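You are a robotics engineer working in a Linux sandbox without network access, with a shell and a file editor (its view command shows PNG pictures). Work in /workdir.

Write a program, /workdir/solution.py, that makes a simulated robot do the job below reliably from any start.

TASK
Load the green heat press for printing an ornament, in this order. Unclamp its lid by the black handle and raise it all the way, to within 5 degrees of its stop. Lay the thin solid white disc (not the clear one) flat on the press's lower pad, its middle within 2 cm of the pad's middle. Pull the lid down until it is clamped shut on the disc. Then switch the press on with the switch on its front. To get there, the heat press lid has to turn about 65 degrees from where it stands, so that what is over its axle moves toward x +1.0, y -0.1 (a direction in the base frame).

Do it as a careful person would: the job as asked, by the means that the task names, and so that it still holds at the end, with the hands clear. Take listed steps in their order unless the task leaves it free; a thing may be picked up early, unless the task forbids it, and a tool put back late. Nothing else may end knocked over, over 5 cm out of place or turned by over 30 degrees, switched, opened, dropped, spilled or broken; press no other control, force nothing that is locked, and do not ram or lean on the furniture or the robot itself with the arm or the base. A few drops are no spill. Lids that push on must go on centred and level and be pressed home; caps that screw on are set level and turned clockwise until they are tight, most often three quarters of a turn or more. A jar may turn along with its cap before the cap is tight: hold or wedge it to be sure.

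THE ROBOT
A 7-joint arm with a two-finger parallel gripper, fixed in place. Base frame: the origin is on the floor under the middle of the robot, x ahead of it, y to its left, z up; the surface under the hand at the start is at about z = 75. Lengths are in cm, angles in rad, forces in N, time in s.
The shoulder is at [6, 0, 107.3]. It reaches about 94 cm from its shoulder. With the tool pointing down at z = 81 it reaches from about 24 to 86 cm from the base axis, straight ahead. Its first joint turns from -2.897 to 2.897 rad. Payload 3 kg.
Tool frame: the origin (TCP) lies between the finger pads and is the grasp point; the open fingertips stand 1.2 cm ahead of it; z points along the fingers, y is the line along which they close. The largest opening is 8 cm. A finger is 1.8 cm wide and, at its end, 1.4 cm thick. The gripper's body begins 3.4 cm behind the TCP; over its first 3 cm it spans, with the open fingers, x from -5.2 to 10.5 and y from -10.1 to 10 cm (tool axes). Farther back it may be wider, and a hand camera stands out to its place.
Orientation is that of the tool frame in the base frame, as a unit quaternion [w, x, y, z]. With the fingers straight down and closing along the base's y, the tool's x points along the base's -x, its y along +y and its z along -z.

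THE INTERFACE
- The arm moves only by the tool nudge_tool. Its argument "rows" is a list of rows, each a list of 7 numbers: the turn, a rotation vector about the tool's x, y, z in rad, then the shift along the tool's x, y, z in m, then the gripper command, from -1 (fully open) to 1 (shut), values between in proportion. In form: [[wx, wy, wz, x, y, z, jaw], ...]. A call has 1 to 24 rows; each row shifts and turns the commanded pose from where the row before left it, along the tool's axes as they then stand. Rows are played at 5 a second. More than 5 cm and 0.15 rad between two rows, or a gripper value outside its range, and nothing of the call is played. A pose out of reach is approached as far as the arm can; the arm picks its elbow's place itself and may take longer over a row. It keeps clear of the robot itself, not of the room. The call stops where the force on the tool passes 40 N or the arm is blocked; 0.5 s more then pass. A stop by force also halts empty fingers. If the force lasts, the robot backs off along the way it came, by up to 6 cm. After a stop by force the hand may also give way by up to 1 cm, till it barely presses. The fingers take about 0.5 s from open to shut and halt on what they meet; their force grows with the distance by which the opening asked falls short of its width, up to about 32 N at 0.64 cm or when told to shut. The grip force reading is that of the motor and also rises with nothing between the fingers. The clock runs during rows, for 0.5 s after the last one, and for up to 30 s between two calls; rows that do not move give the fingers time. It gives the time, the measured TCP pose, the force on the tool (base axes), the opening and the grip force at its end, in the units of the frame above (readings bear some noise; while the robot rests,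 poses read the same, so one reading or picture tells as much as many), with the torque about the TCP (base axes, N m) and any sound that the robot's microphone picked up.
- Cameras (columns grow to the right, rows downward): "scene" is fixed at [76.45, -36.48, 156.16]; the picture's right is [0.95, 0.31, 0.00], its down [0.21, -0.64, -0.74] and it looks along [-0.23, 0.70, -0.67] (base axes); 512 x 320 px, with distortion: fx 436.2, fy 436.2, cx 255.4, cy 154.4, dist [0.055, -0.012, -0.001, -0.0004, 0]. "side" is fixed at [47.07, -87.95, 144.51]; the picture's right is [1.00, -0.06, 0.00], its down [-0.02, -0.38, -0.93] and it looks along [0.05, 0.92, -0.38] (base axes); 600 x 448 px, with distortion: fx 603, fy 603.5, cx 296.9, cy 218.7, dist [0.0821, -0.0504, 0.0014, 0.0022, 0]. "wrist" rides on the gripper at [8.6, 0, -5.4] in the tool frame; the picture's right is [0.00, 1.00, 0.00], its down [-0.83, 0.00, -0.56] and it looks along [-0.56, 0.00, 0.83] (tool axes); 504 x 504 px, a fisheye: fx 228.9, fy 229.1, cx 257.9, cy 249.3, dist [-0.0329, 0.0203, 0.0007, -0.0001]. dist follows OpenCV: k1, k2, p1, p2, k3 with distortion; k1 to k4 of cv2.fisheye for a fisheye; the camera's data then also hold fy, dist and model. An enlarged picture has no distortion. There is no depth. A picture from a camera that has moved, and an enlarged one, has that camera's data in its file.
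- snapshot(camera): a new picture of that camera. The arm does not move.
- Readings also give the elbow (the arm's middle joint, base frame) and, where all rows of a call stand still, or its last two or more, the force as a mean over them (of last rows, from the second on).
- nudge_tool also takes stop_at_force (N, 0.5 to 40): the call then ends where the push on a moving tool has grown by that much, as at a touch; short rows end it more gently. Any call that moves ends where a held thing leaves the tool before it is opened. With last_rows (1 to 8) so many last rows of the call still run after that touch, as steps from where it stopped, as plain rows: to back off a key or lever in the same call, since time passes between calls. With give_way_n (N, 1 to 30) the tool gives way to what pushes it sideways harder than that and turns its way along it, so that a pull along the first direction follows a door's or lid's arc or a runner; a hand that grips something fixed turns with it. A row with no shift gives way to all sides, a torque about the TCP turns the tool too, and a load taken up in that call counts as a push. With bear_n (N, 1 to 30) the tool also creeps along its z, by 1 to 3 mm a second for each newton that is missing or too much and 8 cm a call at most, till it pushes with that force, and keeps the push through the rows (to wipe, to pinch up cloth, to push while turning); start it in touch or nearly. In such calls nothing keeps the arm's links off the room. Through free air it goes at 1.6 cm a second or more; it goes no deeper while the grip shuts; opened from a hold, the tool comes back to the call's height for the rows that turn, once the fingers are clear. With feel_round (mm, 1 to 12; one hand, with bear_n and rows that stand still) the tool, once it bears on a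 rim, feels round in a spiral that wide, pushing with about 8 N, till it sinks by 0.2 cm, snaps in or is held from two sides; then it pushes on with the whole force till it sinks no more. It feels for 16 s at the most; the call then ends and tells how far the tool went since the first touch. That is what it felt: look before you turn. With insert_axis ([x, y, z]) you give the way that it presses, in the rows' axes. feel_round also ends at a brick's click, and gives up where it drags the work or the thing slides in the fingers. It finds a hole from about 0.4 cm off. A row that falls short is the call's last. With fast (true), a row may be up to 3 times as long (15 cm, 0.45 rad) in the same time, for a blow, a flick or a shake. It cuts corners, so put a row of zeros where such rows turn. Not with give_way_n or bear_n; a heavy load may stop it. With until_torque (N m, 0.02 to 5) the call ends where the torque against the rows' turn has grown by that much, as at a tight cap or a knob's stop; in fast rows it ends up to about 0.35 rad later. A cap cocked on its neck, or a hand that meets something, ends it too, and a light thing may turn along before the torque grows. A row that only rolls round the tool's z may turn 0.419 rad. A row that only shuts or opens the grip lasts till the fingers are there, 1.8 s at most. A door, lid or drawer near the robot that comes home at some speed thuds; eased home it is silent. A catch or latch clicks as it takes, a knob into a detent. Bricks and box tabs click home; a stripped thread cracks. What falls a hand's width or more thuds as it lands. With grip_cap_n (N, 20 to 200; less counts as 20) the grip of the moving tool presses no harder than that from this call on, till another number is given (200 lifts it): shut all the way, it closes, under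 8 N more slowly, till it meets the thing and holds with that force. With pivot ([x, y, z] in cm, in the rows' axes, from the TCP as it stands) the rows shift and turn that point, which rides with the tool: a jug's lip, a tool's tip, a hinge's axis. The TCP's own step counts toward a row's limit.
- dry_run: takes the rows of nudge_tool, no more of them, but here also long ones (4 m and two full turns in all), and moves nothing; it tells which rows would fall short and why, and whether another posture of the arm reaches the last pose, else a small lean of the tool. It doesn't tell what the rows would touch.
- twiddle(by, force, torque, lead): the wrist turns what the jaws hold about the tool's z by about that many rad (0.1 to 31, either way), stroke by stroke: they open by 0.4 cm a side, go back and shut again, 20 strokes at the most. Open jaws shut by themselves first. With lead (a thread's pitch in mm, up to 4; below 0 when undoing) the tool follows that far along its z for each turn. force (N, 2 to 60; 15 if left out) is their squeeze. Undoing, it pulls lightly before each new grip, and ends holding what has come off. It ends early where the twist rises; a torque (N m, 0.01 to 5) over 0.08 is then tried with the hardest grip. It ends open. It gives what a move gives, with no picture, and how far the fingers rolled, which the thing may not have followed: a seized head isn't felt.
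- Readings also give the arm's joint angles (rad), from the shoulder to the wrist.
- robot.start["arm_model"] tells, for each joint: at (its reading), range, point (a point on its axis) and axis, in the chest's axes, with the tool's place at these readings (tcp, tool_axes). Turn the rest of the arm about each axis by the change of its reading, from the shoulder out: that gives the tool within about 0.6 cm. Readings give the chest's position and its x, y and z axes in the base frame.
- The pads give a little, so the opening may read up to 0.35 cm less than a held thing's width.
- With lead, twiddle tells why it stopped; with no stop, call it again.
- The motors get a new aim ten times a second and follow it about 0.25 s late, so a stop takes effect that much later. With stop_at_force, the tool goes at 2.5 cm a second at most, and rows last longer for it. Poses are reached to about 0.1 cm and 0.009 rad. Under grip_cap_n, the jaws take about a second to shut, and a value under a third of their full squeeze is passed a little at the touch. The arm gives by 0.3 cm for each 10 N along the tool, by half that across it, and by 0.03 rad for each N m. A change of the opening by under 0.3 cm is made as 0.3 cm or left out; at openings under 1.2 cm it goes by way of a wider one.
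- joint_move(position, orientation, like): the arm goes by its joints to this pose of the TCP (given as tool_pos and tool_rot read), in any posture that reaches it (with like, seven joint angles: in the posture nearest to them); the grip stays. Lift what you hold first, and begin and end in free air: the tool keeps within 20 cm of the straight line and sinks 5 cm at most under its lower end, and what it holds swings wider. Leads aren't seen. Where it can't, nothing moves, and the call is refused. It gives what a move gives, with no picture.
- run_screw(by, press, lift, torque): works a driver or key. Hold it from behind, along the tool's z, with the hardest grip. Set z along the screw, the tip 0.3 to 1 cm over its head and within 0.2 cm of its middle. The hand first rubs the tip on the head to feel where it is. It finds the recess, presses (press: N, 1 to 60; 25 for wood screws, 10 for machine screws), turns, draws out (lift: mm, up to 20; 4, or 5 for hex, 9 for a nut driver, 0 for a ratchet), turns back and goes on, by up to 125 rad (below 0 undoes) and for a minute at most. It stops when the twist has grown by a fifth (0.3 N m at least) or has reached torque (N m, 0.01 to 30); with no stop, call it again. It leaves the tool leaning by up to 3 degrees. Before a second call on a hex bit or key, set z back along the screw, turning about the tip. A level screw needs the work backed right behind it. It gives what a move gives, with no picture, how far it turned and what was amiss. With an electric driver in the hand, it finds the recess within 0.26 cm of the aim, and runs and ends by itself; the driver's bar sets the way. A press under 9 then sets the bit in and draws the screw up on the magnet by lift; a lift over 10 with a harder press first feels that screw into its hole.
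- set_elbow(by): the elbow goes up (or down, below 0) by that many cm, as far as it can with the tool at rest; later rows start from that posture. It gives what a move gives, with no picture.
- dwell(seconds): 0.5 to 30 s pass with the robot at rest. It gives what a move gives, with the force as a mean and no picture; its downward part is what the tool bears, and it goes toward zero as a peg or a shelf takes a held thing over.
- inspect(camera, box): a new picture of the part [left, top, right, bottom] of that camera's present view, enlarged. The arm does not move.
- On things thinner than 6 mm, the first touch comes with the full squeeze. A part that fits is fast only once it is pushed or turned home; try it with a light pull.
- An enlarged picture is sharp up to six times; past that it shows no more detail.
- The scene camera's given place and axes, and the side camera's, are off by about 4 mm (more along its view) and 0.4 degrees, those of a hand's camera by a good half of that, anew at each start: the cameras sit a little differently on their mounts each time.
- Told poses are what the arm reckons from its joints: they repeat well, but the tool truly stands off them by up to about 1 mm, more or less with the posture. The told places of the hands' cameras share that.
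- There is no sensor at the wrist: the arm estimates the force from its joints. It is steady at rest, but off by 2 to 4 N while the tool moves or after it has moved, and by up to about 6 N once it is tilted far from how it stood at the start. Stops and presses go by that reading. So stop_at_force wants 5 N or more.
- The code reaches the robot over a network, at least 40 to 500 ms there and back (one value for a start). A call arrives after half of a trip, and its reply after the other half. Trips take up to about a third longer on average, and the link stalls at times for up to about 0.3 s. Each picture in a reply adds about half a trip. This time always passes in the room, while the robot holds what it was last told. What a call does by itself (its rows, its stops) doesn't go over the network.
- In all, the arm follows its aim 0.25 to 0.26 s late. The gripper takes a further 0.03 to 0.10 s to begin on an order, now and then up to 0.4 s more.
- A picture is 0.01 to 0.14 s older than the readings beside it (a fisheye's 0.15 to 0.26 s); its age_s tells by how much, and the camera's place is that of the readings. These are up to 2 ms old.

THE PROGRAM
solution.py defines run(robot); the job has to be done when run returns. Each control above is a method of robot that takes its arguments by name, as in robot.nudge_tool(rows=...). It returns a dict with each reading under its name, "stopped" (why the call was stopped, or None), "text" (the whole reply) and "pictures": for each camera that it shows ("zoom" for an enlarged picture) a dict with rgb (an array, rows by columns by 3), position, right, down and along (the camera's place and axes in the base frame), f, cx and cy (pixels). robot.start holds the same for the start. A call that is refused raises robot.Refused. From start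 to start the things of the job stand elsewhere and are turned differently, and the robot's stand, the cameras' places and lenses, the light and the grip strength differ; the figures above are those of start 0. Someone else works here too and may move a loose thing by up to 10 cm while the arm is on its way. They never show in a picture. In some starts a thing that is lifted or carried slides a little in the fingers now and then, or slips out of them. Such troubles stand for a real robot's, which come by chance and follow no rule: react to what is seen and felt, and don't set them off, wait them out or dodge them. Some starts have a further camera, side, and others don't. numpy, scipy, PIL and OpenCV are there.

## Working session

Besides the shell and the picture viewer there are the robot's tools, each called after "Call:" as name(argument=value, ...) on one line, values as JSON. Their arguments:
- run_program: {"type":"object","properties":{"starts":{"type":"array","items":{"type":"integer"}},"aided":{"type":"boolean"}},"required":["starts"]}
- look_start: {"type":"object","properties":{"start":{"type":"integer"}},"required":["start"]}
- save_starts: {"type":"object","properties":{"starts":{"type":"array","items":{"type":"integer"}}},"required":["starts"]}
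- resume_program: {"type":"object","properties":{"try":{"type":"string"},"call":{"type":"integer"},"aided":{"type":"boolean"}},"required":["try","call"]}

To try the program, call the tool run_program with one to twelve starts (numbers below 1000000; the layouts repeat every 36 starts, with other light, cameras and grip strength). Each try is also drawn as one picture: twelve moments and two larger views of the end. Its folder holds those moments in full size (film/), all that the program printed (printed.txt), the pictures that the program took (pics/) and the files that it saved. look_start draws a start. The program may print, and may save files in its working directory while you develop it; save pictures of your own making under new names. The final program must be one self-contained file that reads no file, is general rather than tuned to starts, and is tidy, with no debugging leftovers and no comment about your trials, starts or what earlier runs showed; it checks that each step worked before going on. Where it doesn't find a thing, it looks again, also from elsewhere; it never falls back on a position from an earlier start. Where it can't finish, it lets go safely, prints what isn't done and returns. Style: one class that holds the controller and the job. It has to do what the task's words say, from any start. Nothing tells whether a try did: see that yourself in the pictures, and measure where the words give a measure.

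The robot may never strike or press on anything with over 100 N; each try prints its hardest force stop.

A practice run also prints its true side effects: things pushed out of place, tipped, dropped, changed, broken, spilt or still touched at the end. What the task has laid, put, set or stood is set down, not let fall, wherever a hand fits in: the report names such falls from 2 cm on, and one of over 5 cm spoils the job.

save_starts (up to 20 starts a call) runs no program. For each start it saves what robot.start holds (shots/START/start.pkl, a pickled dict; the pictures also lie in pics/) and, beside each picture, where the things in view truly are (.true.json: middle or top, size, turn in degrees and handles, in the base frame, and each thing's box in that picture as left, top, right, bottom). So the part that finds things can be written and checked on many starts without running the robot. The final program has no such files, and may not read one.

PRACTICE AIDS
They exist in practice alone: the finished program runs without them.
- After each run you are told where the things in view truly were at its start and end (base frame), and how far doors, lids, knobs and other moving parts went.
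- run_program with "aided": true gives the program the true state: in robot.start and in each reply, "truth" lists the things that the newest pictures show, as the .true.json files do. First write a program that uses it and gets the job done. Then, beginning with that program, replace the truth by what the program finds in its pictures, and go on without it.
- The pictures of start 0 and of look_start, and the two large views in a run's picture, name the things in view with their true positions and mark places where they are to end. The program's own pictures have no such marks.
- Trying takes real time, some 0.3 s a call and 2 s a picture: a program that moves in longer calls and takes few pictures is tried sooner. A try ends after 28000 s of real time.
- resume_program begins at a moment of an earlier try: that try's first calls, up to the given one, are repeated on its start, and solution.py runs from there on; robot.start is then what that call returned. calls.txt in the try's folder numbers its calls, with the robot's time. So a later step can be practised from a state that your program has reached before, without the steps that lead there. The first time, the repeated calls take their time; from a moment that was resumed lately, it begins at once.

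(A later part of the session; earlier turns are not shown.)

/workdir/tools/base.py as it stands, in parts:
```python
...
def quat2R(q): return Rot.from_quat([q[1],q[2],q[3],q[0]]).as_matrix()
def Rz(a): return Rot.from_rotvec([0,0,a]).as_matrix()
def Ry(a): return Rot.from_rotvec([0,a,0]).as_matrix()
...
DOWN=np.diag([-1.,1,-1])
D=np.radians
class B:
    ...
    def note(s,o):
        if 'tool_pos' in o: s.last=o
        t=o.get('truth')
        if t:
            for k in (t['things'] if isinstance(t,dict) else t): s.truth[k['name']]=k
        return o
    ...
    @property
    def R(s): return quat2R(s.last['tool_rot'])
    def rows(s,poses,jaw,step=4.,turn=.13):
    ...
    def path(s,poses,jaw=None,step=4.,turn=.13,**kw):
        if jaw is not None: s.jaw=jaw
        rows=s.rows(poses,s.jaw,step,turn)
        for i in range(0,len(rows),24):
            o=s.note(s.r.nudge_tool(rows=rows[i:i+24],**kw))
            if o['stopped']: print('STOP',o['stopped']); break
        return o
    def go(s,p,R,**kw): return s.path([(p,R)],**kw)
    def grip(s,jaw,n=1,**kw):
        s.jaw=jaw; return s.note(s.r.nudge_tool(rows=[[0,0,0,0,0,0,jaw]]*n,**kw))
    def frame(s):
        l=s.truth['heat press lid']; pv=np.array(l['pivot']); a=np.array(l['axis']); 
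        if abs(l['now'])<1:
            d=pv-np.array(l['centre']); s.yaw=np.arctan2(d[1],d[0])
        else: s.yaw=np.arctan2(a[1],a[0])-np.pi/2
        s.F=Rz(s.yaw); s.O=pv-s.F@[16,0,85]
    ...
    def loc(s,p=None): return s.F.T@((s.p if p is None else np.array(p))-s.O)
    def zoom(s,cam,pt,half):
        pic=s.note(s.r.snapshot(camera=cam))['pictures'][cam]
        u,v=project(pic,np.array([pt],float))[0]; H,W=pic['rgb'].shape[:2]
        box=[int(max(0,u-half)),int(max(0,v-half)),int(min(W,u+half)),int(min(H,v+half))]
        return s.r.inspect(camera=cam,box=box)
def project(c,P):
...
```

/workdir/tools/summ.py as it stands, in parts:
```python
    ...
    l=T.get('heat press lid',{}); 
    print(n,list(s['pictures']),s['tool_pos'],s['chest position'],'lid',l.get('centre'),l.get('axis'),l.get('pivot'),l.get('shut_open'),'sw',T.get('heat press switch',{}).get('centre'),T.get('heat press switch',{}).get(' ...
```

View /workdir/view/a.png

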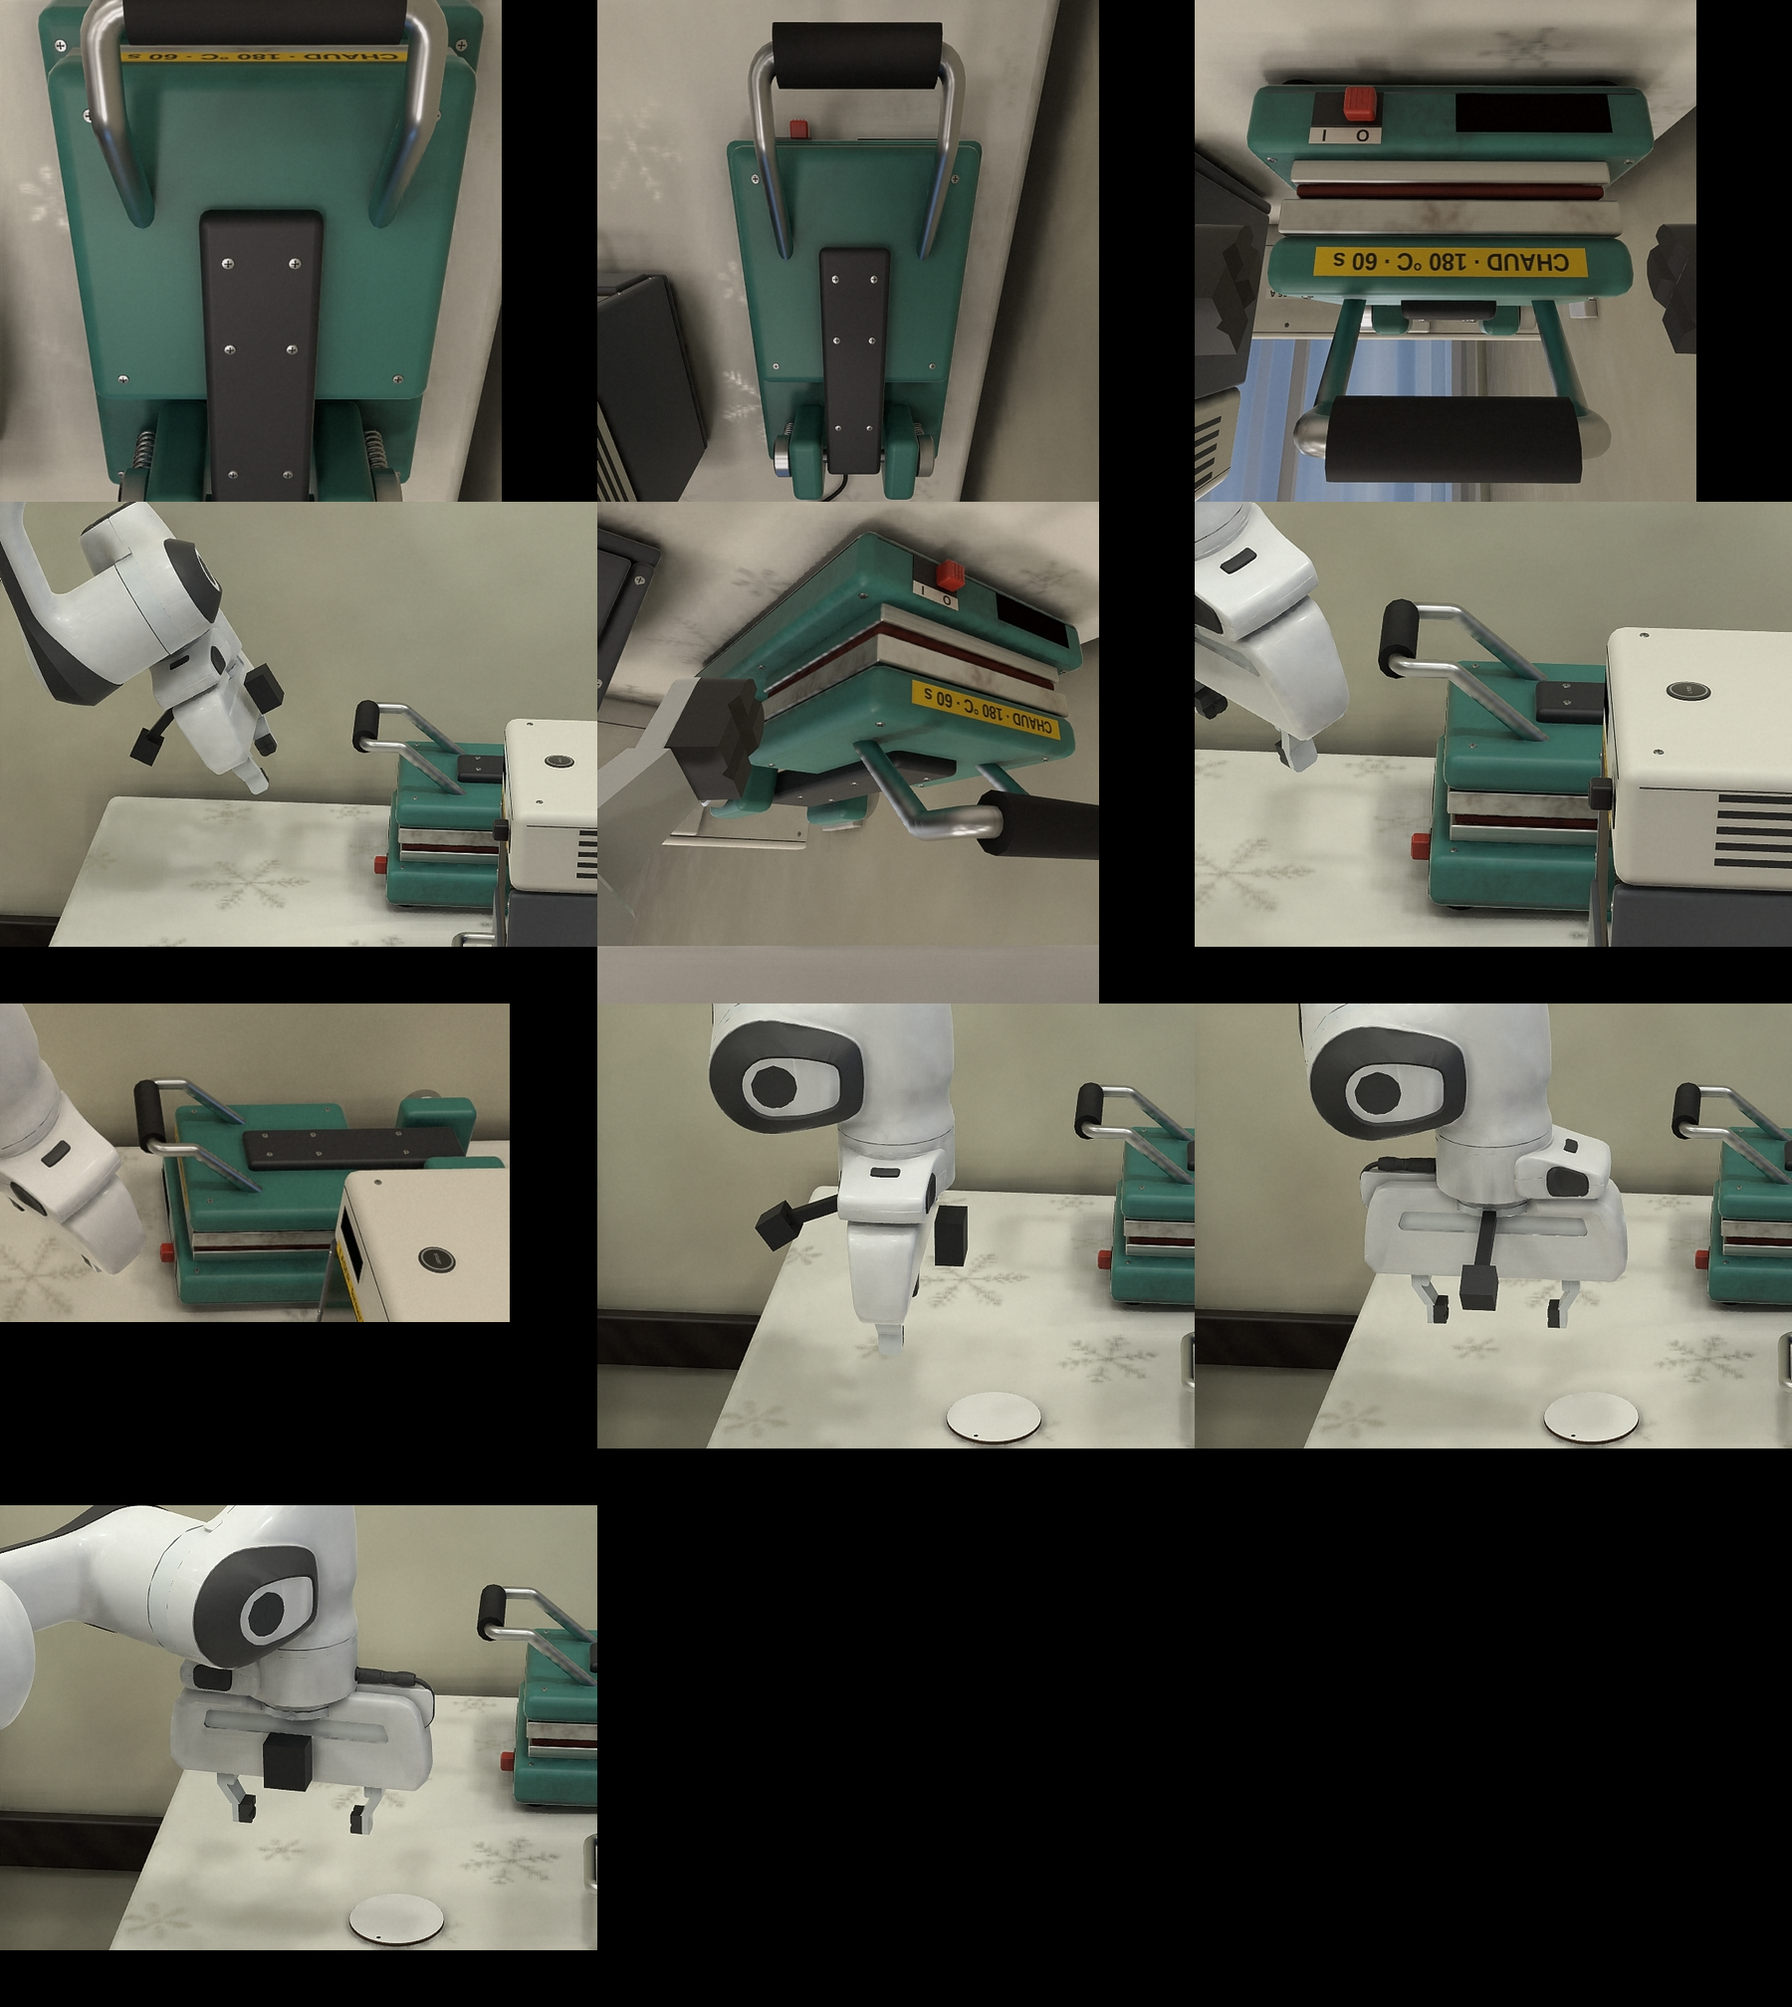

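```bash
cd /workdir; cat > tools/geo.py <<'E'
import json,cv2,numpy as np,sys
sys.path.insert(0,'/workdir/tools')
from base import *
def load(f):
    c=json.load(open(f+'.json')); c['rgb']=cv2.imread(f+'.png')[:,:,::-1].copy()
    for k in('position','right','down','along'): c[k]=np.array(c[k])
    return c
def ray(c,u,v):
    d=c['along']+c['right']*(u-c['cx'])/c['f']+c['down']*(v-c['cy'])/c['f']; return d/np.linalg.norm(d)
def tri(obs):
    A=np.zeros((3,3));b=np.zeros(3)
    for c,u,v in obs:
        d=ray(c,u,v);M=np.eye(3)-np.outer(d,d);A+=M;b+=M@c['position']
    p=np.linalg.solve(A,b)
    return p,max(np.linalg.norm(np.cross(p-c['position'],ray(c,u,v))) for c,u,v in obs)
def hit(c,u,v,ax,val):
    d=ray(c,u,v); return c['position']+d*(val-c['position'][ax])/d[ax]
E
cat > /tmp/g.py <<'E'
from geo import *
np.set_printoptions(precision=2,suppress=True)
L=lambda n:load(f'runs/004_start1/pics/{n:03d}_zoom')
a,b,c,d,s1,s2,sc=L(3),L(7),L(12),L(17),L(14),L(19),L(21)
O=np.array([73,32,0.])
def T(n,*o): p,e=tri(o); print(n,p-O,round(e,2))
T('lid screw fr',(a,87,116),(b,158,179),(s2,280,245))
T('lid screw br',(a,123,381),(b,179,368))
T('lid screw bl',(a,400,381),(b,336,368))
T('bar1 r',(a,229,264),(b,238,281),(s2,373,202))
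T('bar1 l',(a,296,264),(b,277,281),(s2,373,184))
T('bar2 r',(a,231,351),(b,240,342))
T('bar3 r',(a,233,477),(b,242,430))
T('base screw r',(a,61,45),(c,78,161),(d,267,94),(s2,255,351))
T('base screw l',(a,463,45),(c,437,161))
T('label br',(c,121,248),(d,316,179))
T('label tr',(c,119,277),(d,319,202))
T('label bl',(c,392,248),(d,463,222))
T('label tl',(c,395,277),(d,464,239))
T('switch c',(c,166,103),(d,355,74),(s2,227,346),(b,203,130))
T('OI r b',(c,115,128),(d,317,76)); T('OI r t',(c,115,144),(d,317,92));T('OI l b',(c,188,128),(d,362,95)); T('OI l t',(c,188,144),(d,362,110))
T('disp',(c,262,94),(d,401,91));T('disp',(c,262,132),(d,401,118));T('disp',(c,419,132),(d,474,148))
T('handle r end',(b,177,55),(c,133,440),(d,402,322),(s2,204,161))
T('handle l end',(b,344,55),(c,388,440),(s2,208,113))
T('bail foot r',(a,143,220),(b,190,255),(d,268,248),(s2,345,236))
T('bail knee r',(a,105,125),(b,163,140),(d,321,324),(s2,258,164))
T('platen corner r',(c,89,201),(d,283,133),(s2,255,310)); T('platen corner r top',(c,85,236),(d,282,167),(s2,255,288))
T('pad corner',(c,103,191),(d,285,124),(s2,258,316));T('pad base corner',(c,98,163),(d,283,103),(s2,257,338))
T('lid corner',(a,53,78),(b,133,147),(c,77,290),(d,280,205),(s2,252,252))
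T('base corner',(c,57,90),(d,272,32),(s2,238,398))
for u,v in((176,22),(179,88),(346,23)): print(hit(b,u,v,2,92)-O)
for u,v in((195,121),(211,121),(195,139),(150,141)): print(hit(b,u,v,2,77.7)-O)
for u,v in((150,86),(183,86),(150,116),(183,116)): print(hit(c,u,v,0,73-10.3)-O)
for n in (3,7,12,17,14,19,21): print(n,L(n)['position']-O,L(n)['f'])
E
PYTHONPATH=tools python3 /tmp/g.py
```

```text
Traceback (most recent call last):
  File "/tmp/g.py", line 1, in <module>
    from geo import *
  File "/workdir/tools/geo.py", line 1, in <module>
    import json,cv2,numpy as np,sys
ModuleNotFoundError: No module named 'cv2'
```

```bash
cd /workdir; echo $PYTHONPATH; PYTHONPATH=$PYTHONPATH:tools python3 /tmp/g.py
```

```text
lid screw fr [-6.64 -6.39 85.51] 0.24
lid screw br [ 6.26 -6.34 85.55] 0.02
lid screw bl [ 6.26  6.87 85.56] 0.02
bar1 r [-0.63 -1.15 86.4 ] 0.15
bar1 l [-0.62  1.67 86.45] 0.2
bar2 r [ 3.72 -1.12 86.54] 0.0
bar3 r [11.65 -1.14 86.62] 0.03
base screw r [-7.74 -8.66 79.15] 0.07
base screw l [-7.7   9.25 79.08] 0.02
label br [-8.58 -5.79 83.45] 0.01
label tr [-8.76 -5.7  84.67] 0.01
label bl [-8.61  6.32 83.47] 0.1
label tl [-8.49  6.32 84.59] 0.01
switch c [-9.86 -4.03 77.01] 0.24
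OI r b [-9.43 -6.55 77.98] 0.09
OI r t [-9.33 -6.44 78.84] 0.0
OI l b [-9.42 -3.06 77.95] 0.09
OI l t [-9.3 -3.  78.8] 0.0
disp [-9.44  0.51 76.25] 0.0
disp [-9.23  0.51 78.16] 0.01
disp [-9.36  8.   78.19] 0.03
handle r end [-11.71  -3.79  90.02] 0.32
handle l end [-11.64   4.53  90.01] 0.2
bail foot r [-2.33 -4.61 85.58] 0.13
bail knee r [-8.16 -4.88 90.16] 0.33
platen corner r [-7.94 -7.63 81.31] 0.22
platen corner r top [-7.94 -7.58 82.98] 0.16
pad corner [-7.67 -7.23 80.68] 0.24
pad base corner [-7.72 -7.58 79.36] 0.16
lid corner [-8.25 -7.63 85.28] 0.27
base corner [-8.96 -9.6  76.03] 0.28
[-12.51  -3.49  92.  ]
[-10.32  -3.59  92.  ]
[-12.48   4.07  92.  ]
[-10.48  -4.54  77.7 ]
[-10.48  -3.31  77.7 ]
[-9.4  -4.63 77.7 ]
[-9.27 -8.16 77.7 ]
[-10.3   -4.85  76.26]
[-10.3   -3.27  76.25]
[-10.3   -4.71  77.79]
[-10.3   -3.18  77.78]
3 [-16.65   0.   113.54] 752.7
7 [ -6.64  -0.04 117.79] 403.5
12 [-32.1   -0.15  86.42] 504.7
17 [-27.68 -20.38  92.11] 471.3
14 [  -6.17 -162.61  155.83] 1800.2
19 [  -6.17 -162.61  155.83] 2698.0
21 [-19.99 -80.57 150.57] 1121.7
```

```bash
cd /workdir; cat > /tmp/g.py <<'E'
from geo import *
np.set_printoptions(precision=2,suppress=True)
L=lambda n:load(f'runs/004_start1/pics/{n:03d}_zoom')
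ims=[]
def box(lo,hi,R=np.eye(3),c=0):
    P=np.array([[x,y,z] for x in(lo[0],hi[0]) for y in(lo[1],hi[1]) for z in(lo[2],hi[2])])@R.T+c
    return [(P[i],P[j]) for i in range(8) for j in range(i) if bin(i^j).count('1')==1]
Rc=np.array([[0,1,0],[-.83,0,-.56],[-.56,0,.83]]).T
E=box([-5.2,-1.9,-8.3],[-2.9,1.9,-4.4])+box([-1.3,-1.3,-2.6],[1.3,1.3,0],Rc,np.array([8.6,0,-5.4]))+box([-.9,4,-1],[.9,5.4,1.2])+box([-.9,-5.4,-1],[.9,-4,1.2])+box([-1.9,-10,-10],[1.9,10,-3.4])
for n,p,R in((24,[47.93,2.03,85.1],DOWN),(28,[47.99,1.98,84.97],DOWN@Rz(-np.pi/2)),(33,[47.97,1.97,84.94],quat2R([-0.002, 0.747, 0.665, -0.001])),(14,[51.08,31.87,86.05],Ry(-D(30))@DOWN)):
    c=L(n); im=cv2.resize(c['rgb'][:,:,::-1],None,fx=2.5,fy=2.5,interpolation=cv2.INTER_CUBIC)
    for a,b in E:
        q=(project(c,np.array([a,b])@R.T+p)+.5)*2.5-.5
        cv2.line(im,tuple(q[0].round().astype(int)),tuple(q[1].round().astype(int)),(0,0,255),1,cv2.LINE_AA)
    q=(project(c,np.array([[0,0,-6.]])@R.T+p)[0]*2.5).astype(int)
    ims.append(im[q[1]-250:q[1]+250,q[0]-400:q[0]+400])
cv2.imwrite('view/a.png',np.vstack([np.hstack(ims[:2]),np.hstack(ims[2:])]))
E
PYTHONPATH=$PYTHONPATH:tools python3 /tmp/g.py
```

```text
(no output)
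```

View /workdir/view/a.png

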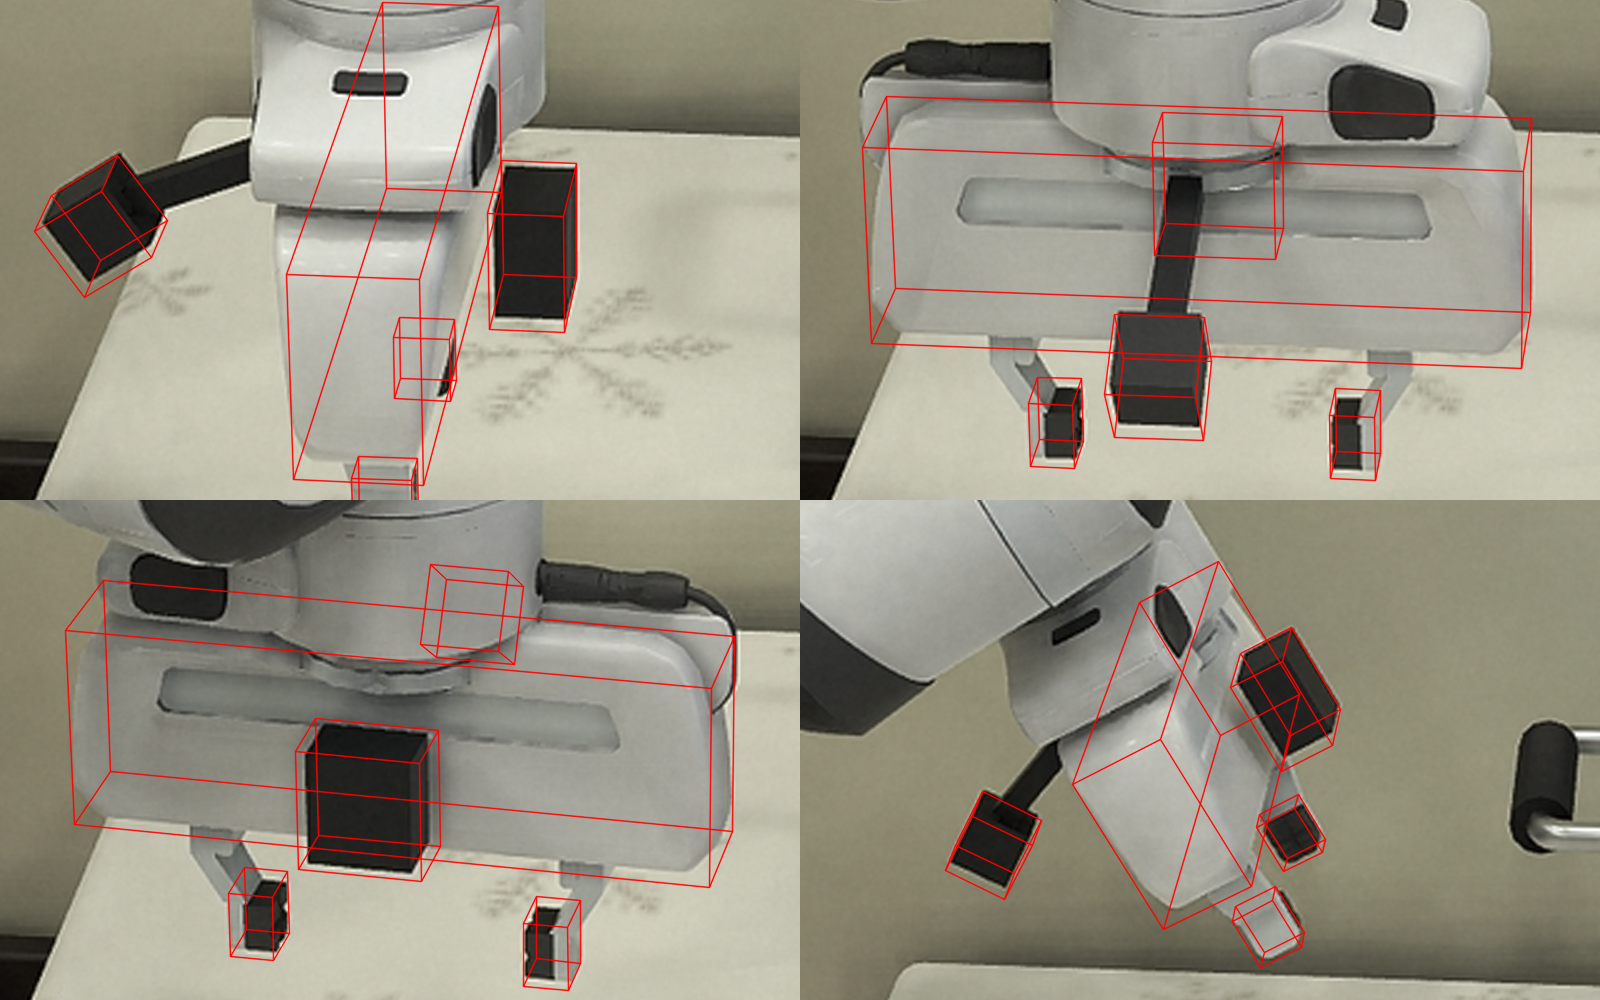

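```bash
cd /workdir; cat >> tools/geo.py <<'E'
import pickle,glob
def shot(n):
    s=pickle.load(open(f'/workdir/shots/{n}/start.pkl','rb')); T={}
    for f in glob.glob(f'/workdir/shots/{n}/pics/*.true.json'):
        for t in json.load(open(f))['things']: T[t['name']]=t
    l=T['heat press lid']; pv=np.array(l['pivot']); d=pv-np.array(l['centre']); yaw=np.arctan2(d[1],d[0])
    O=pv-Rz(yaw)@[16,0,85]
    return s,T,O,yaw
def rect(c,O,yaw,z,ur,vr,res):
    u=np.arange(ur[1],ur[0],-res); v=np.arange(vr[1],vr[0],-res)
    U,V=np.meshgrid(u,v,indexing='ij'); P=np.stack([U,V,np.full_like(U,z)],-1)@Rz(yaw).T+O
    q=project(c,P).astype(np.float32)
    return cv2.remap(np.ascontiguousarray(c['rgb'][:,:,::-1]),q[...,0],q[...,1],cv2.INTER_LINEAR)
E
cat > /tmp/g.py <<'E'
from geo import *
ims=[]
for n in (1,0,6,8,12,14,15,17,23,26,32,34,35,9,16):
    s,T,O,yaw=shot(n)
    im=rect(s['pictures']['wrist'],O,yaw,75,(-50,30),(-50,25),.25)
    for v in (0,10,20): cv2.line(im,(int((25-v)*4),0),(int((25-v)*4),320),(0,0,255),1)
    cv2.putText(im,str(n),(5,25),0,0.8,(0,255,255),2); ims.append(im)
cv2.imwrite('view/a.png',np.vstack([np.hstack(ims[i:i+5]) for i in (0,5,10)]))
for n in range(36):
    s,T,O,yaw=shot(n); R=quat2R(s['tool_rot'])
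    print(n,O[:2].round(1),round(np.degrees(yaw),1),'disc',(Rz(-yaw)@(T['white print blank']['centre']-O))[:2].round(1),'hand',(Rz(-yaw)@(s['tool_pos']-O)).round(0),'hyaw',round(np.degrees(np.arctan2(-R[1,0],-R[0,0]))),'az',round(np.degrees(np.arctan2(O[1],O[0]-6)-yaw)),'r',round(np.hypot(O[0]-6,O[1]),1))
E
export PYTHONPATH=$PYTHONPATH:tools; python3 /tmp/g.py
```

```text
0 [76.4 32.4] -3.3 disc [-26.8 -17.5] hand [-20. -29. 117.] hyaw 0 az 28 r 77.5
1 [73. 32.] 0.0 disc [-17.7 -29.4] hand [-35.  -1. 121.] hyaw 0 az 26 r 74.2
2 [73. 32.] 0.0 disc [-33.2  -3.8] hand [-35.  -1. 112.] hyaw 0 az 26 r 74.2
3 [73. 37.] 0.0 disc [-23.4 -11.9] hand [-36. -45. 113.] hyaw 0 az 29 r 76.5
4 [73. 27.] 0.0 disc [-30.6 -18.2] hand [-36.   4. 115.] hyaw 0 az 22 r 72.2
5 [73. 37.] 0.0 disc [-25.4 -19. ] hand [-27. -33. 113.] hyaw 0 az 29 r 76.5
6 [74.1 40.4] 6.0 disc [-27.3 -30.8] hand [-59.   4. 121.] hyaw 0 az 25 r 79.2
7 [73. 27.] 0.0 disc [-33.4 -23.8] hand [-42.   2. 116.] hyaw 0 az 22 r 72.2
8 [65.5 39.9] -4.1 disc [-14.1 -46.9] hand [-33. -21. 119.] hyaw 0 az 38 r 71.7
9 [ 31.1 -75.9] -93.3 disc [-14.8  -4.3] hand [-21. -44. 119.] hyaw 0 az 22 r 80.0
10 [73. 32.] 0.0 disc [-16.6 -13.3] hand [-33. -40. 122.] hyaw 0 az 26 r 74.2
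11 [73. 32.] 0.0 disc [-31.8 -43.7] hand [-25. -24. 112.] hyaw 0 az 26 r 74.2
12 [74.3 38.2] -2.2 disc [-19.7 -49.5] hand [-18. -49. 119.] hyaw 0 az 31 r 78.3
13 [68. 32.] 0.0 disc [-24.1  -8.5] hand [-21. -46. 122.] hyaw 0 az 27 r 69.8
14 [79.8 33.6] 6.4 disc [-20.6  -4.5] hand [-37. -10. 113.] hyaw 0 az 18 r 81.1
15 [73.2 39. ] -2.6 disc [-16.2 -49.1] hand [-28. -22. 121.] hyaw 0 az 33 r 77.7
16 [ 82.2 -22.8] -52.7 disc [-21.5 -40.7] hand [-33. -15. 114.] hyaw 0 az 36 r 79.5
17 [70.8 29. ] 2.6 disc [-27.  -27.8] hand [-27.  -7. 122.] hyaw 0 az 21 r 71.0
18 [73. 37.] 0.0 disc [-14.5  -4.9] hand [-29. -16. 121.] hyaw 0 az 29 r 76.5
19 [68. 32.] 0.0 disc [-33.1  -8. ] hand [-31. -21. 117.] hyaw 0 az 27 r 69.8
20 [73. 32.] 0.0 disc [-20.4 -12.7] hand [-32. -43. 118.] hyaw 0 az 26 r 74.2
21 [73. 37.] 0.0 disc [-26.3 -33.8] hand [-20. -45. 122.] hyaw 0 az 29 r 76.5
22 [73. 32.] 0.0 disc [-27.7 -39.8] hand [-26. -24. 119.] hyaw 0 az 26 r 74.2
23 [72.5 31.4] -1.1 disc [-24.5  -7.7] hand [-57.   6. 122.] hyaw 0 az 26 r 73.5
24 [68. 32.] 0.0 disc [-27.7  -3.1] hand [-51.   5. 117.] hyaw 0 az 27 r 69.8
25 [25.4 70.7] 45.0 disc [-26.5 -28.2] hand [-27. -43. 113.] hyaw 0 az 30 r 73.3
26 [69.9 27.8] -4.1 disc [-21.1  -3.7] hand [-32. -10. 120.] hyaw 0 az 28 r 69.7
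27 [ 74.3 -29. ] -45.0 disc [-19.7  -1.8] hand [-43.  -8. 113.] hyaw 0 az 22 r 74.2
28 [78. 32.] 0.0 disc [-15.5 -29.1] hand [-39. -37. 115.] hyaw 0 az 24 r 78.8
29 [78. 37.] 0.0 disc [-14.4 -19.2] hand [-42. -24. 120.] hyaw 0 az 27 r 81.0
30 [78. 37.] 0.0 disc [-20.7 -17.2] hand [-37. -53. 112.] hyaw 0 az 27 r 81.0
31 [73. 37.] 0.0 disc [-36.3 -39.4] hand [-39. -19. 118.] hyaw 0 az 29 r 76.5
32 [74.7 39.1] -3.3 disc [-14.9 -41.7] hand [-33. -21. 117.] hyaw 0 az 33 r 79.1
33 [73. 37.] 0.0 disc [-28.9  -3.8] hand [-33. -29. 122.] hyaw 0 az 29 r 76.5
34 [74.9 35.8] -7.5 disc [-29.  -21.8] hand [-57.  -6. 118.] hyaw 0 az 35 r 77.7
35 [65.2 34.2] -4.8 disc [-22.9 -24.6] hand [-30.  -8. 115.] hyaw 0 az 35 r 68.4
```

View /workdir/view/a.png

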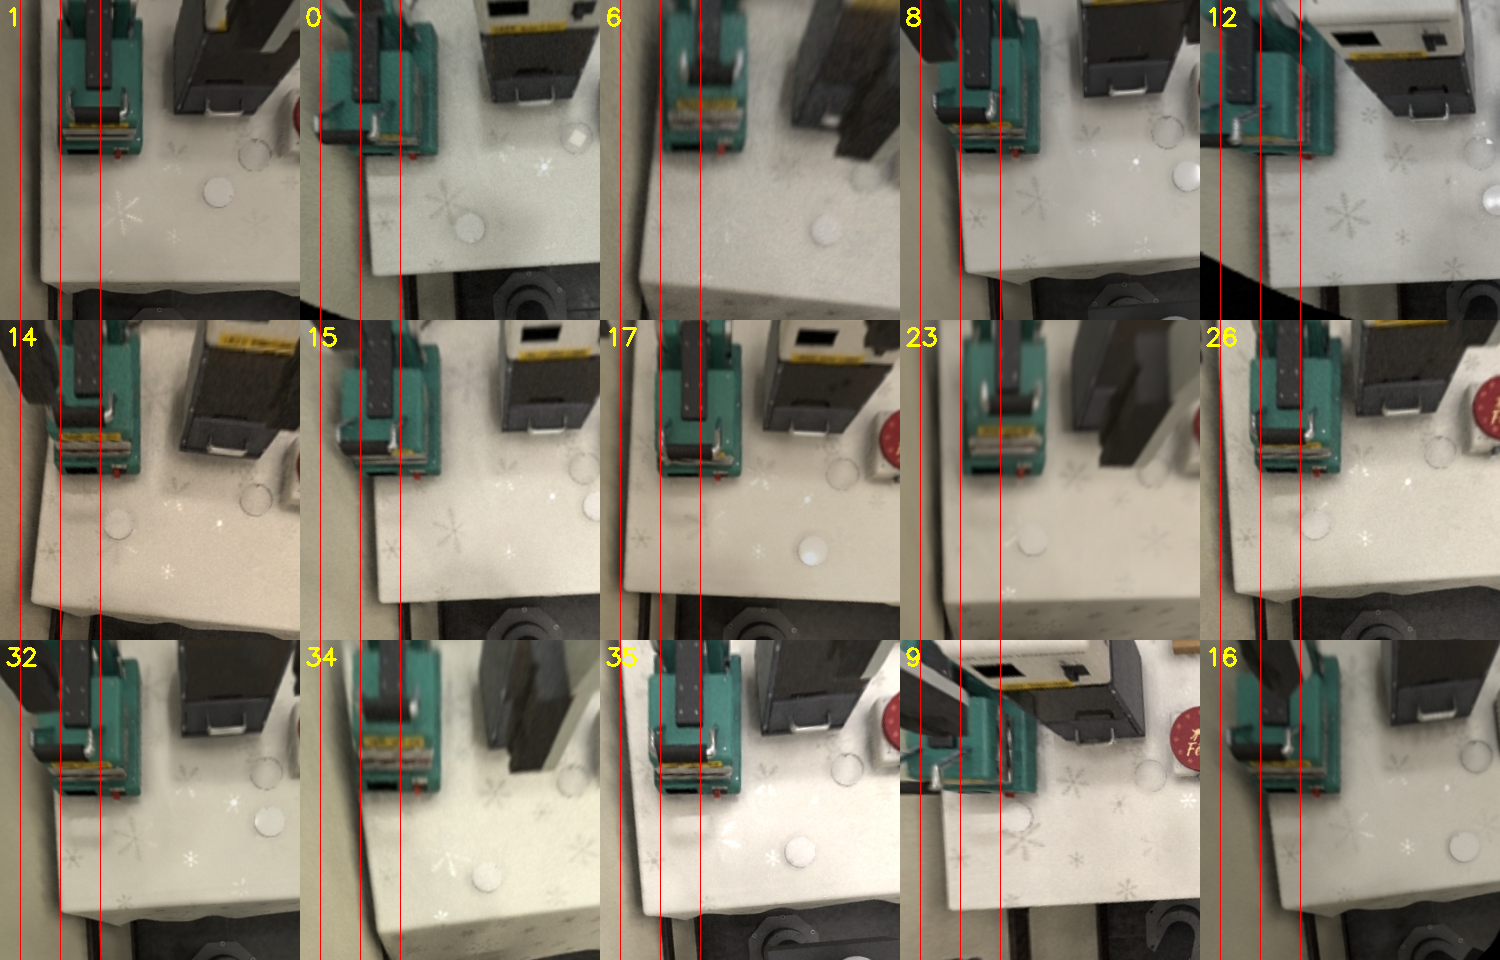

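```bash
cd /workdir; cat > /tmp/g.py <<'E'
from geo import *
ims=[]
for n in (1,0,8,12,15,32):
    s,T,O,yaw=shot(n)
    im=rect(s['pictures']['wrist'],O,yaw,0,(-130,-50),(-20,55),.25)
    for v in (0,10,20): cv2.line(im,(int((55-v)*4),0),(int((55-v)*4),320),(0,0,255),1)
    cv2.putText(im,str(n),(5,25),0,0.8,(0,255,255),2); ims.append(im)
cv2.imwrite('view/a.png',np.hstack(ims))
E
export PYTHONPATH=$PYTHONPATH:tools; python3 /tmp/g.py
cat > tools/coll.py <<'E'
import numpy as np
from base import *
def grid(lo,hi,st=.5):
    ax=[np.linspace(l,h,max(2,int(np.ceil((h-l)/st))+1)) for l,h in zip(lo,hi)]
    P=np.stack(np.meshgrid(*ax,indexing='ij'),-1).reshape(-1,3)
    m=np.zeros(len(P),int)
    for i in range(3): m+=(np.isclose(P[:,i],lo[i])|np.isclose(P[:,i],hi[i]))
    return P[m>=1]
Rc=np.array([[0,1,0],[-.83,0,-.56],[-.56,0,.83]]).T
body=grid([-1,-10.1,-10],[1,10.1,-3.4],.7); body[:,0]*=1.9+(-3.4-body[:,2])/6.6*1.2
th=np.linspace(0,6.28,24)
link=np.array([[4.5*np.cos(t),4.5*np.sin(t),z] for t in th for z in np.arange(-30,-10,1.)])
PARTS=dict(body=body,box=grid([-5.2,-1.8,-8.2],[-3,1.8,-4.3]),cam=grid([-1.25,-1.25,-2.5],[1.25,1.25,0])@Rc.T+[8.6,0,-5.4],link=np.vstack([link,grid([-3,-9,-15],[3,-4,-11],1)]))
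def fingers(gap):
    g=gap/2; t=grid([-.9,g,-1],[.9,g+1.4,1.2],.3); u=grid([-1.05,g+.5,-3.4],[1.05,g+2.6,-1.5])
    return dict(tipL=t,tipR=t*[1,-1,1],up=np.vstack([u,u*[1,-1,1]]))
def sbox(P,lo,hi,r=0):
    lo=np.array(lo)+r;hi=np.array(hi)-r
    q=np.abs(P-(lo+hi)/2)-(hi-lo)/2
    return np.linalg.norm(np.maximum(q,0),axis=1)+np.minimum(q.max(1),0)-r
def scap(P,a,b,r):
    a=np.array(a,float);b=np.array(b,float);t=np.clip((P-a)@(b-a)/((b-a)@(b-a)),0,1)
    return np.linalg.norm(P-a-t[:,None]*(b-a),axis=1)-r
def world(P,ang=0,handle=True):
    Q=(P-[16,0,85])@Ry(D(ang))+[16,0,85]
    d=dict(table=P[:,2]-75,base=sbox(P,[-9,-9.8,75],[21,9.8,79.1]),pad=sbox(P,[-7.7,-7.7,79],[7.7,7.7,81]),lid=np.minimum(sbox(Q,[-8.3,-8.1,83],[8.3,8.1,85.6]),sbox(Q,[-7.8,-7.8,81.3],[7.8,7.8,83])))
    A=Q.copy();A[:,1]=abs(A[:,1])
    d['bail']=np.minimum(scap(A,[-11.5,5,90],[-8,5,90],.65),scap(A,[-8,5,90],[-2.3,4.8,85.5],.65))
    if handle: d['handle']=scap(A,[-11.5,0,90],[-11.5,4.3,90],1.25)
    return d
def clear(p,R,gap,ang=0,skip=(),handle=True):
    out=[]
    for k,P in {**PARTS,**fingers(gap)}.items():
        if k in skip: continue
        for o,d in world(P@R.T+p,ang,handle).items(): out.append((round(float(d.min()),2),k,o))
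    return sorted(out)
E
cat > /tmp/s.py <<'E'
from coll import *
res=[]
for gap,tip in ((0,'both'),(8,'tipL'),(8,'tipR')):
  res=[]
  for tilt in range(10,80,10):
   for yaw in range(-40,41,10):
    for roll in list(range(-60,61,10))+list(range(120,241,10)):
      R=Rz(D(yaw))@Ry(-D(tilt))@DOWN@Rz(D(roll))
      f=fingers(gap); T=(np.vstack([f['tipL'],f['tipR']]) if tip=='both' else f[tip])@R.T
      # finger's foremost corner 0.35 from the front, level with the switch, touching its left face
      k=T[:,0].argmax(); near=T[T[:,0]>T[k,0]-.3]
      p=np.array([-9.35-T[k,0],-3.55-near[:,1].min(),77.4-T[k,2]])
      w=[]
      for dv in (0.6,-1.5):
        w+=clear(p+[0,dv,0],R,gap,skip=('tipL','tipR') if tip=='both' else (tip,))
      w.sort(); res.append((w[0][0],tilt,yaw,roll,p.round(2),w[:4]))
  res.sort(key=lambda r:-r[0]); print(gap,tip)
  for r in res[:5]: print(r)
E
time python3 /tmp/s.py
```

```text
0 both
(1.34, 40, -20, 160, array([-10.89,  -1.99,  78.08]), [(1.34, 'link', 'handle'), (1.34, 'link', 'handle'), (1.42, 'cam', 'bail'), (1.44, 'cam', 'handle')])
(0.91, 40, -10, 160, array([-10.93,  -2.18,  77.47]), [(0.91, 'cam', 'lid'), (0.91, 'cam', 'lid'), (1.18, 'cam', 'handle'), (1.18, 'cam', 'handle')])
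(0.73, 40, -30, 150, array([-10.9 ,  -1.94,  78.27]), [(0.73, 'link', 'handle'), (0.73, 'link', 'handle'), (1.03, 'cam', 'bail'), (1.15, 'cam', 'lid')])
(0.7, 40, 0, 170, array([-10.99,  -2.28,  77.59]), [(0.7, 'cam', 'handle'), (0.7, 'cam', 'handle'), (0.93, 'cam', 'bail'), (1.41, 'cam', 'lid')])
(0.59, 40, -20, -20, array([-10.89,  -1.99,  78.08]), [(0.59, 'cam', 'table'), (0.59, 'cam', 'table'), (0.88, 'box', 'handle'), (0.88, 'box', 'handle')])
8 tipL
(0.81, 40, -40, -20, array([-12.81,  -7.17,  78.96]), [(0.81, 'box', 'handle'), (0.9, 'box', 'handle'), (1.1, 'up', 'base'), (1.1, 'up', 'base')])
(0.79, 50, -40, -30, array([-12.4 ,  -6.95,  79.64]), [(0.79, 'cam', 'table'), (0.79, 'cam', 'table'), (0.85, 'body', 'base'), (0.85, 'body', 'base')])
(0.79, 50, -30, -30, array([-11.64,  -6.87,  79.64]), [(0.79, 'cam', 'table'), (0.79, 'cam', 'table'), (0.86, 'box', 'handle'), (1.16, 'box', 'handle')])
(0.78, 40, 20, 200, array([-11.19,   1.57,  78.96]), [(0.78, 'cam', 'bail'), (1.12, 'tipR', 'base'), (1.12, 'tipR', 'base'), (1.19, 'cam', 'handle')])
(0.73, 40, 10, 190, array([-11.02,   1.74,  78.35]), [(0.73, 'tipR', 'base'), (0.73, 'tipR', 'base'), (0.97, 'cam', 'handle'), (0.97, 'cam', 'handle')])
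8 tipR
(0.81, 40, 40, 20, array([-12.81,   0.8 ,  78.96]), [(0.81, 'box', 'handle'), (0.81, 'box', 'handle'), (1.1, 'up', 'base'), (1.1, 'up', 'base')])
(0.79, 50, 30, 30, array([-11.64,   1.15,  79.64]), [(0.79, 'cam', 'table'), (0.79, 'cam', 'table'), (0.86, 'box', 'handle'), (0.86, 'box', 'handle')])
(0.79, 50, 40, 30, array([-12.4 ,   0.72,  79.64]), [(0.79, 'cam', 'table'), (0.79, 'cam', 'table'), (0.85, 'body', 'base'), (1.15, 'box', 'handle')])
(0.77, 30, 20, 0, array([-12.49,   1.15,  77.99]), [(0.77, 'link', 'handle'), (0.91, 'body', 'handle'), (0.98, 'link', 'handle'), (1.06, 'box', 'handle')])
(0.75, 50, -40, 130, array([-10.98,  -6.39,  80.9 ]), [(0.75, 'body', 'handle'), (0.84, 'cam', 'bail'), (1.05, 'link', 'handle'), (1.05, 'link', 'handle')])
real	0m25.401s
user	0m24.976s
sys	0m0.093s
```

View /workdir/view/a.png

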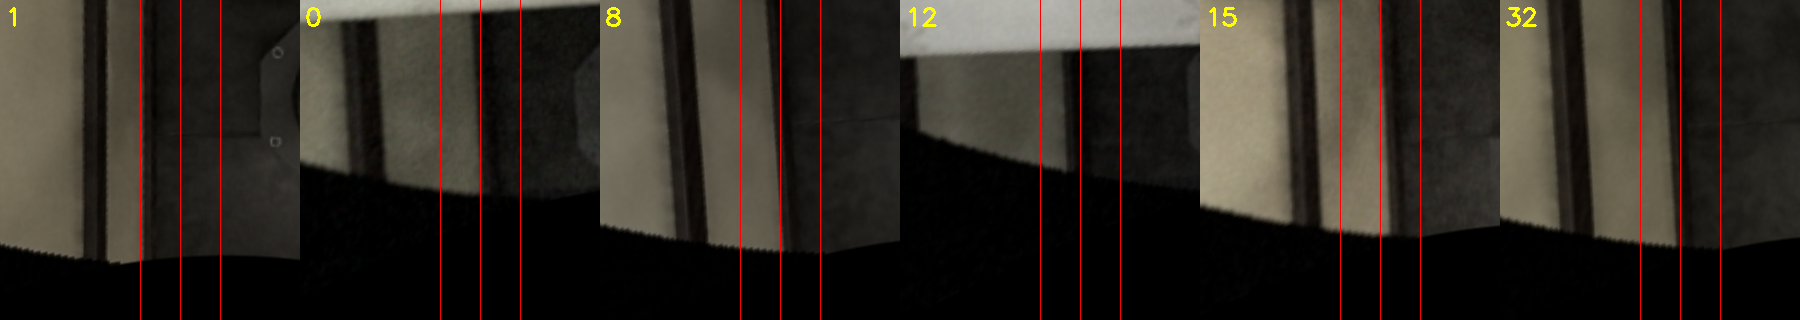

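```bash
cd /workdir; cat > /tmp/e2.py <<'E'
np.set_printoptions(precision=2,suppress=True)
def H(b,a):
    a=D(a); return b.P(16-27.5*np.cos(a)+5*np.sin(a),0,85+27.5*np.sin(a)+5*np.cos(a))
def J(gap): return 1-gap/4
def show(b,tag,o=None,pic=False):
    o=o or b.last
    if pic: b.note(b.r.snapshot(camera='scene'))
    ex=[l for l in o['text'].split('\n') if l.split(':')[0] not in('time','tool_pos','tool_rot','wrist_force','ft_torque','finger_gap','grasp_force','joint angles','elbow','chest position','chest axes',"joints allow a turn about the tool's z of")]
    print(tag,b.loc(),'F',b.F.T@o['wrist_force'],'gap',o['finger_gap'],o['grasp_force'],'q',np.array(o['joint angles']),'elb',b.loc(o['elbow']).round(0),'lid',b.truth['heat press lid']['now'] if pic else '',ex)
def run(robot):
    b=B(robot); b.frame()
    R=b.T(52,0,-90); z=R[:,2]
    b.go(H(b,0)-z*15,R,jaw=J(6)); show(b,'pre')
    b.go(H(b,0),R,step=2); show(b,'at')
    b.grip(1,grip_cap_n=25); show(b,'grip')
    for a in (1,2,3,4,6,9,15,25,35,45,55,60,63,65,66,67):
        b.go(H(b,a),R,step=1); show(b,f'a{a} {b.loc(H(b,a))}',pic=a in(2,6,25,55,63,65,67))
    b.go(H(b,65),R)
    b.grip(J(6)); show(b,'rel',pic=True)
    b.go(H(b,65)-z*12,R); show(b,'back',pic=True)
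    b.zoom('side',b.P(0,0,95),90)
    d=np.array(b.truth['white print blank']['centre'])
    R=b.T(4)
    b.path([(b.P(-20,-5,105),R),(d+[0,0,10],R)],jaw=-1); show(b,'above')
    b.go(d+[0,0,2.2],R); show(b,'low')
    b.r.inspect(camera='wrist',box=[110,200,410,400])
    b.go(d+[0,0,.5],R,stop_at_force=5,step=.2); show(b,'touch')
    b.r.inspect(camera='wrist',box=[110,200,410,400])
    b.grip(1,grip_cap_n=20); show(b,'grip')
    b.go(d+[0,0,4],R,step=1); show(b,'lift')
    b.r.inspect(camera='wrist',box=[110,200,410,400])
    R=b.T(11)
    b.path([(b.P(-18,-5,85),R),(b.P(-15,0,85),R),(b.P(-.5,0,85),R)],step=2); show(b,'over')
    b.zoom('side',b.P(0,0,95),90)
    b.r.inspect(camera='wrist',box=[110,200,410,400])
    b.go(b.P(-.5,0,82),R,stop_at_force=5,step=.3); show(b,'down')
    b.grip(-1); show(b,'rel')
    b.path([(b.P(-1,0,85),R),(b.P(-15,0,92),R)]); show(b,'out',pic=True)
    b.r.inspect(camera='wrist',box=[110,150,410,400]);print(b.truth['white print blank'])
    R=b.T(52,0,-90)
    b.path([(b.P(-20,0,108),b.T(30,0,-45)),(H(b,65)-z*12,R)],jaw=J(6)); show(b,'pre')
    b.go(H(b,65),R,step=2); b.grip(1,grip_cap_n=25); show(b,'grip')
    for a in (55,40,25,15,9,6,4,3,2,1,0,-1):
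        b.go(H(b,a),R,step=1); show(b,f'a{a} {b.loc(H(b,a))}',pic=a in(6,4,2,0,-1))
    b.grip(J(6)); show(b,'rel',pic=True)
    b.go(H(b,0)-z*12,R); show(b,'back',pic=True)
    R=b.T(40,-20,160)
    b.path([(b.P(-24,-2,88),b.T(40,-10,-150)),(b.P(-18,-1.4,79),R)],jaw=1); show(b,'sw pre')
    b.go(b.P(-10.9,-1.4,78.1),R,step=.5,stop_at_force=8); show(b,'sw in')
    b.r.snapshot(camera='wrist'); b.zoom('side',b.P(-10,0,83),50)
    for v in (-2,-2.4,-2.8,-3.2,-3.5,-3.8):
        b.go(b.P(-10.9,v,78.1),R,step=.5); show(b,f'v{v}',pic=True); print(b.truth['heat press switch']['now'])
    b.path([(b.P(-10.9,-2.5,78.1),R),(b.P(-20,-2.5,80),R)]); show(b,'end',pic=True)
E
cat tools/base.py /tmp/e2.py > solution.py
```

```text
(no output)
```

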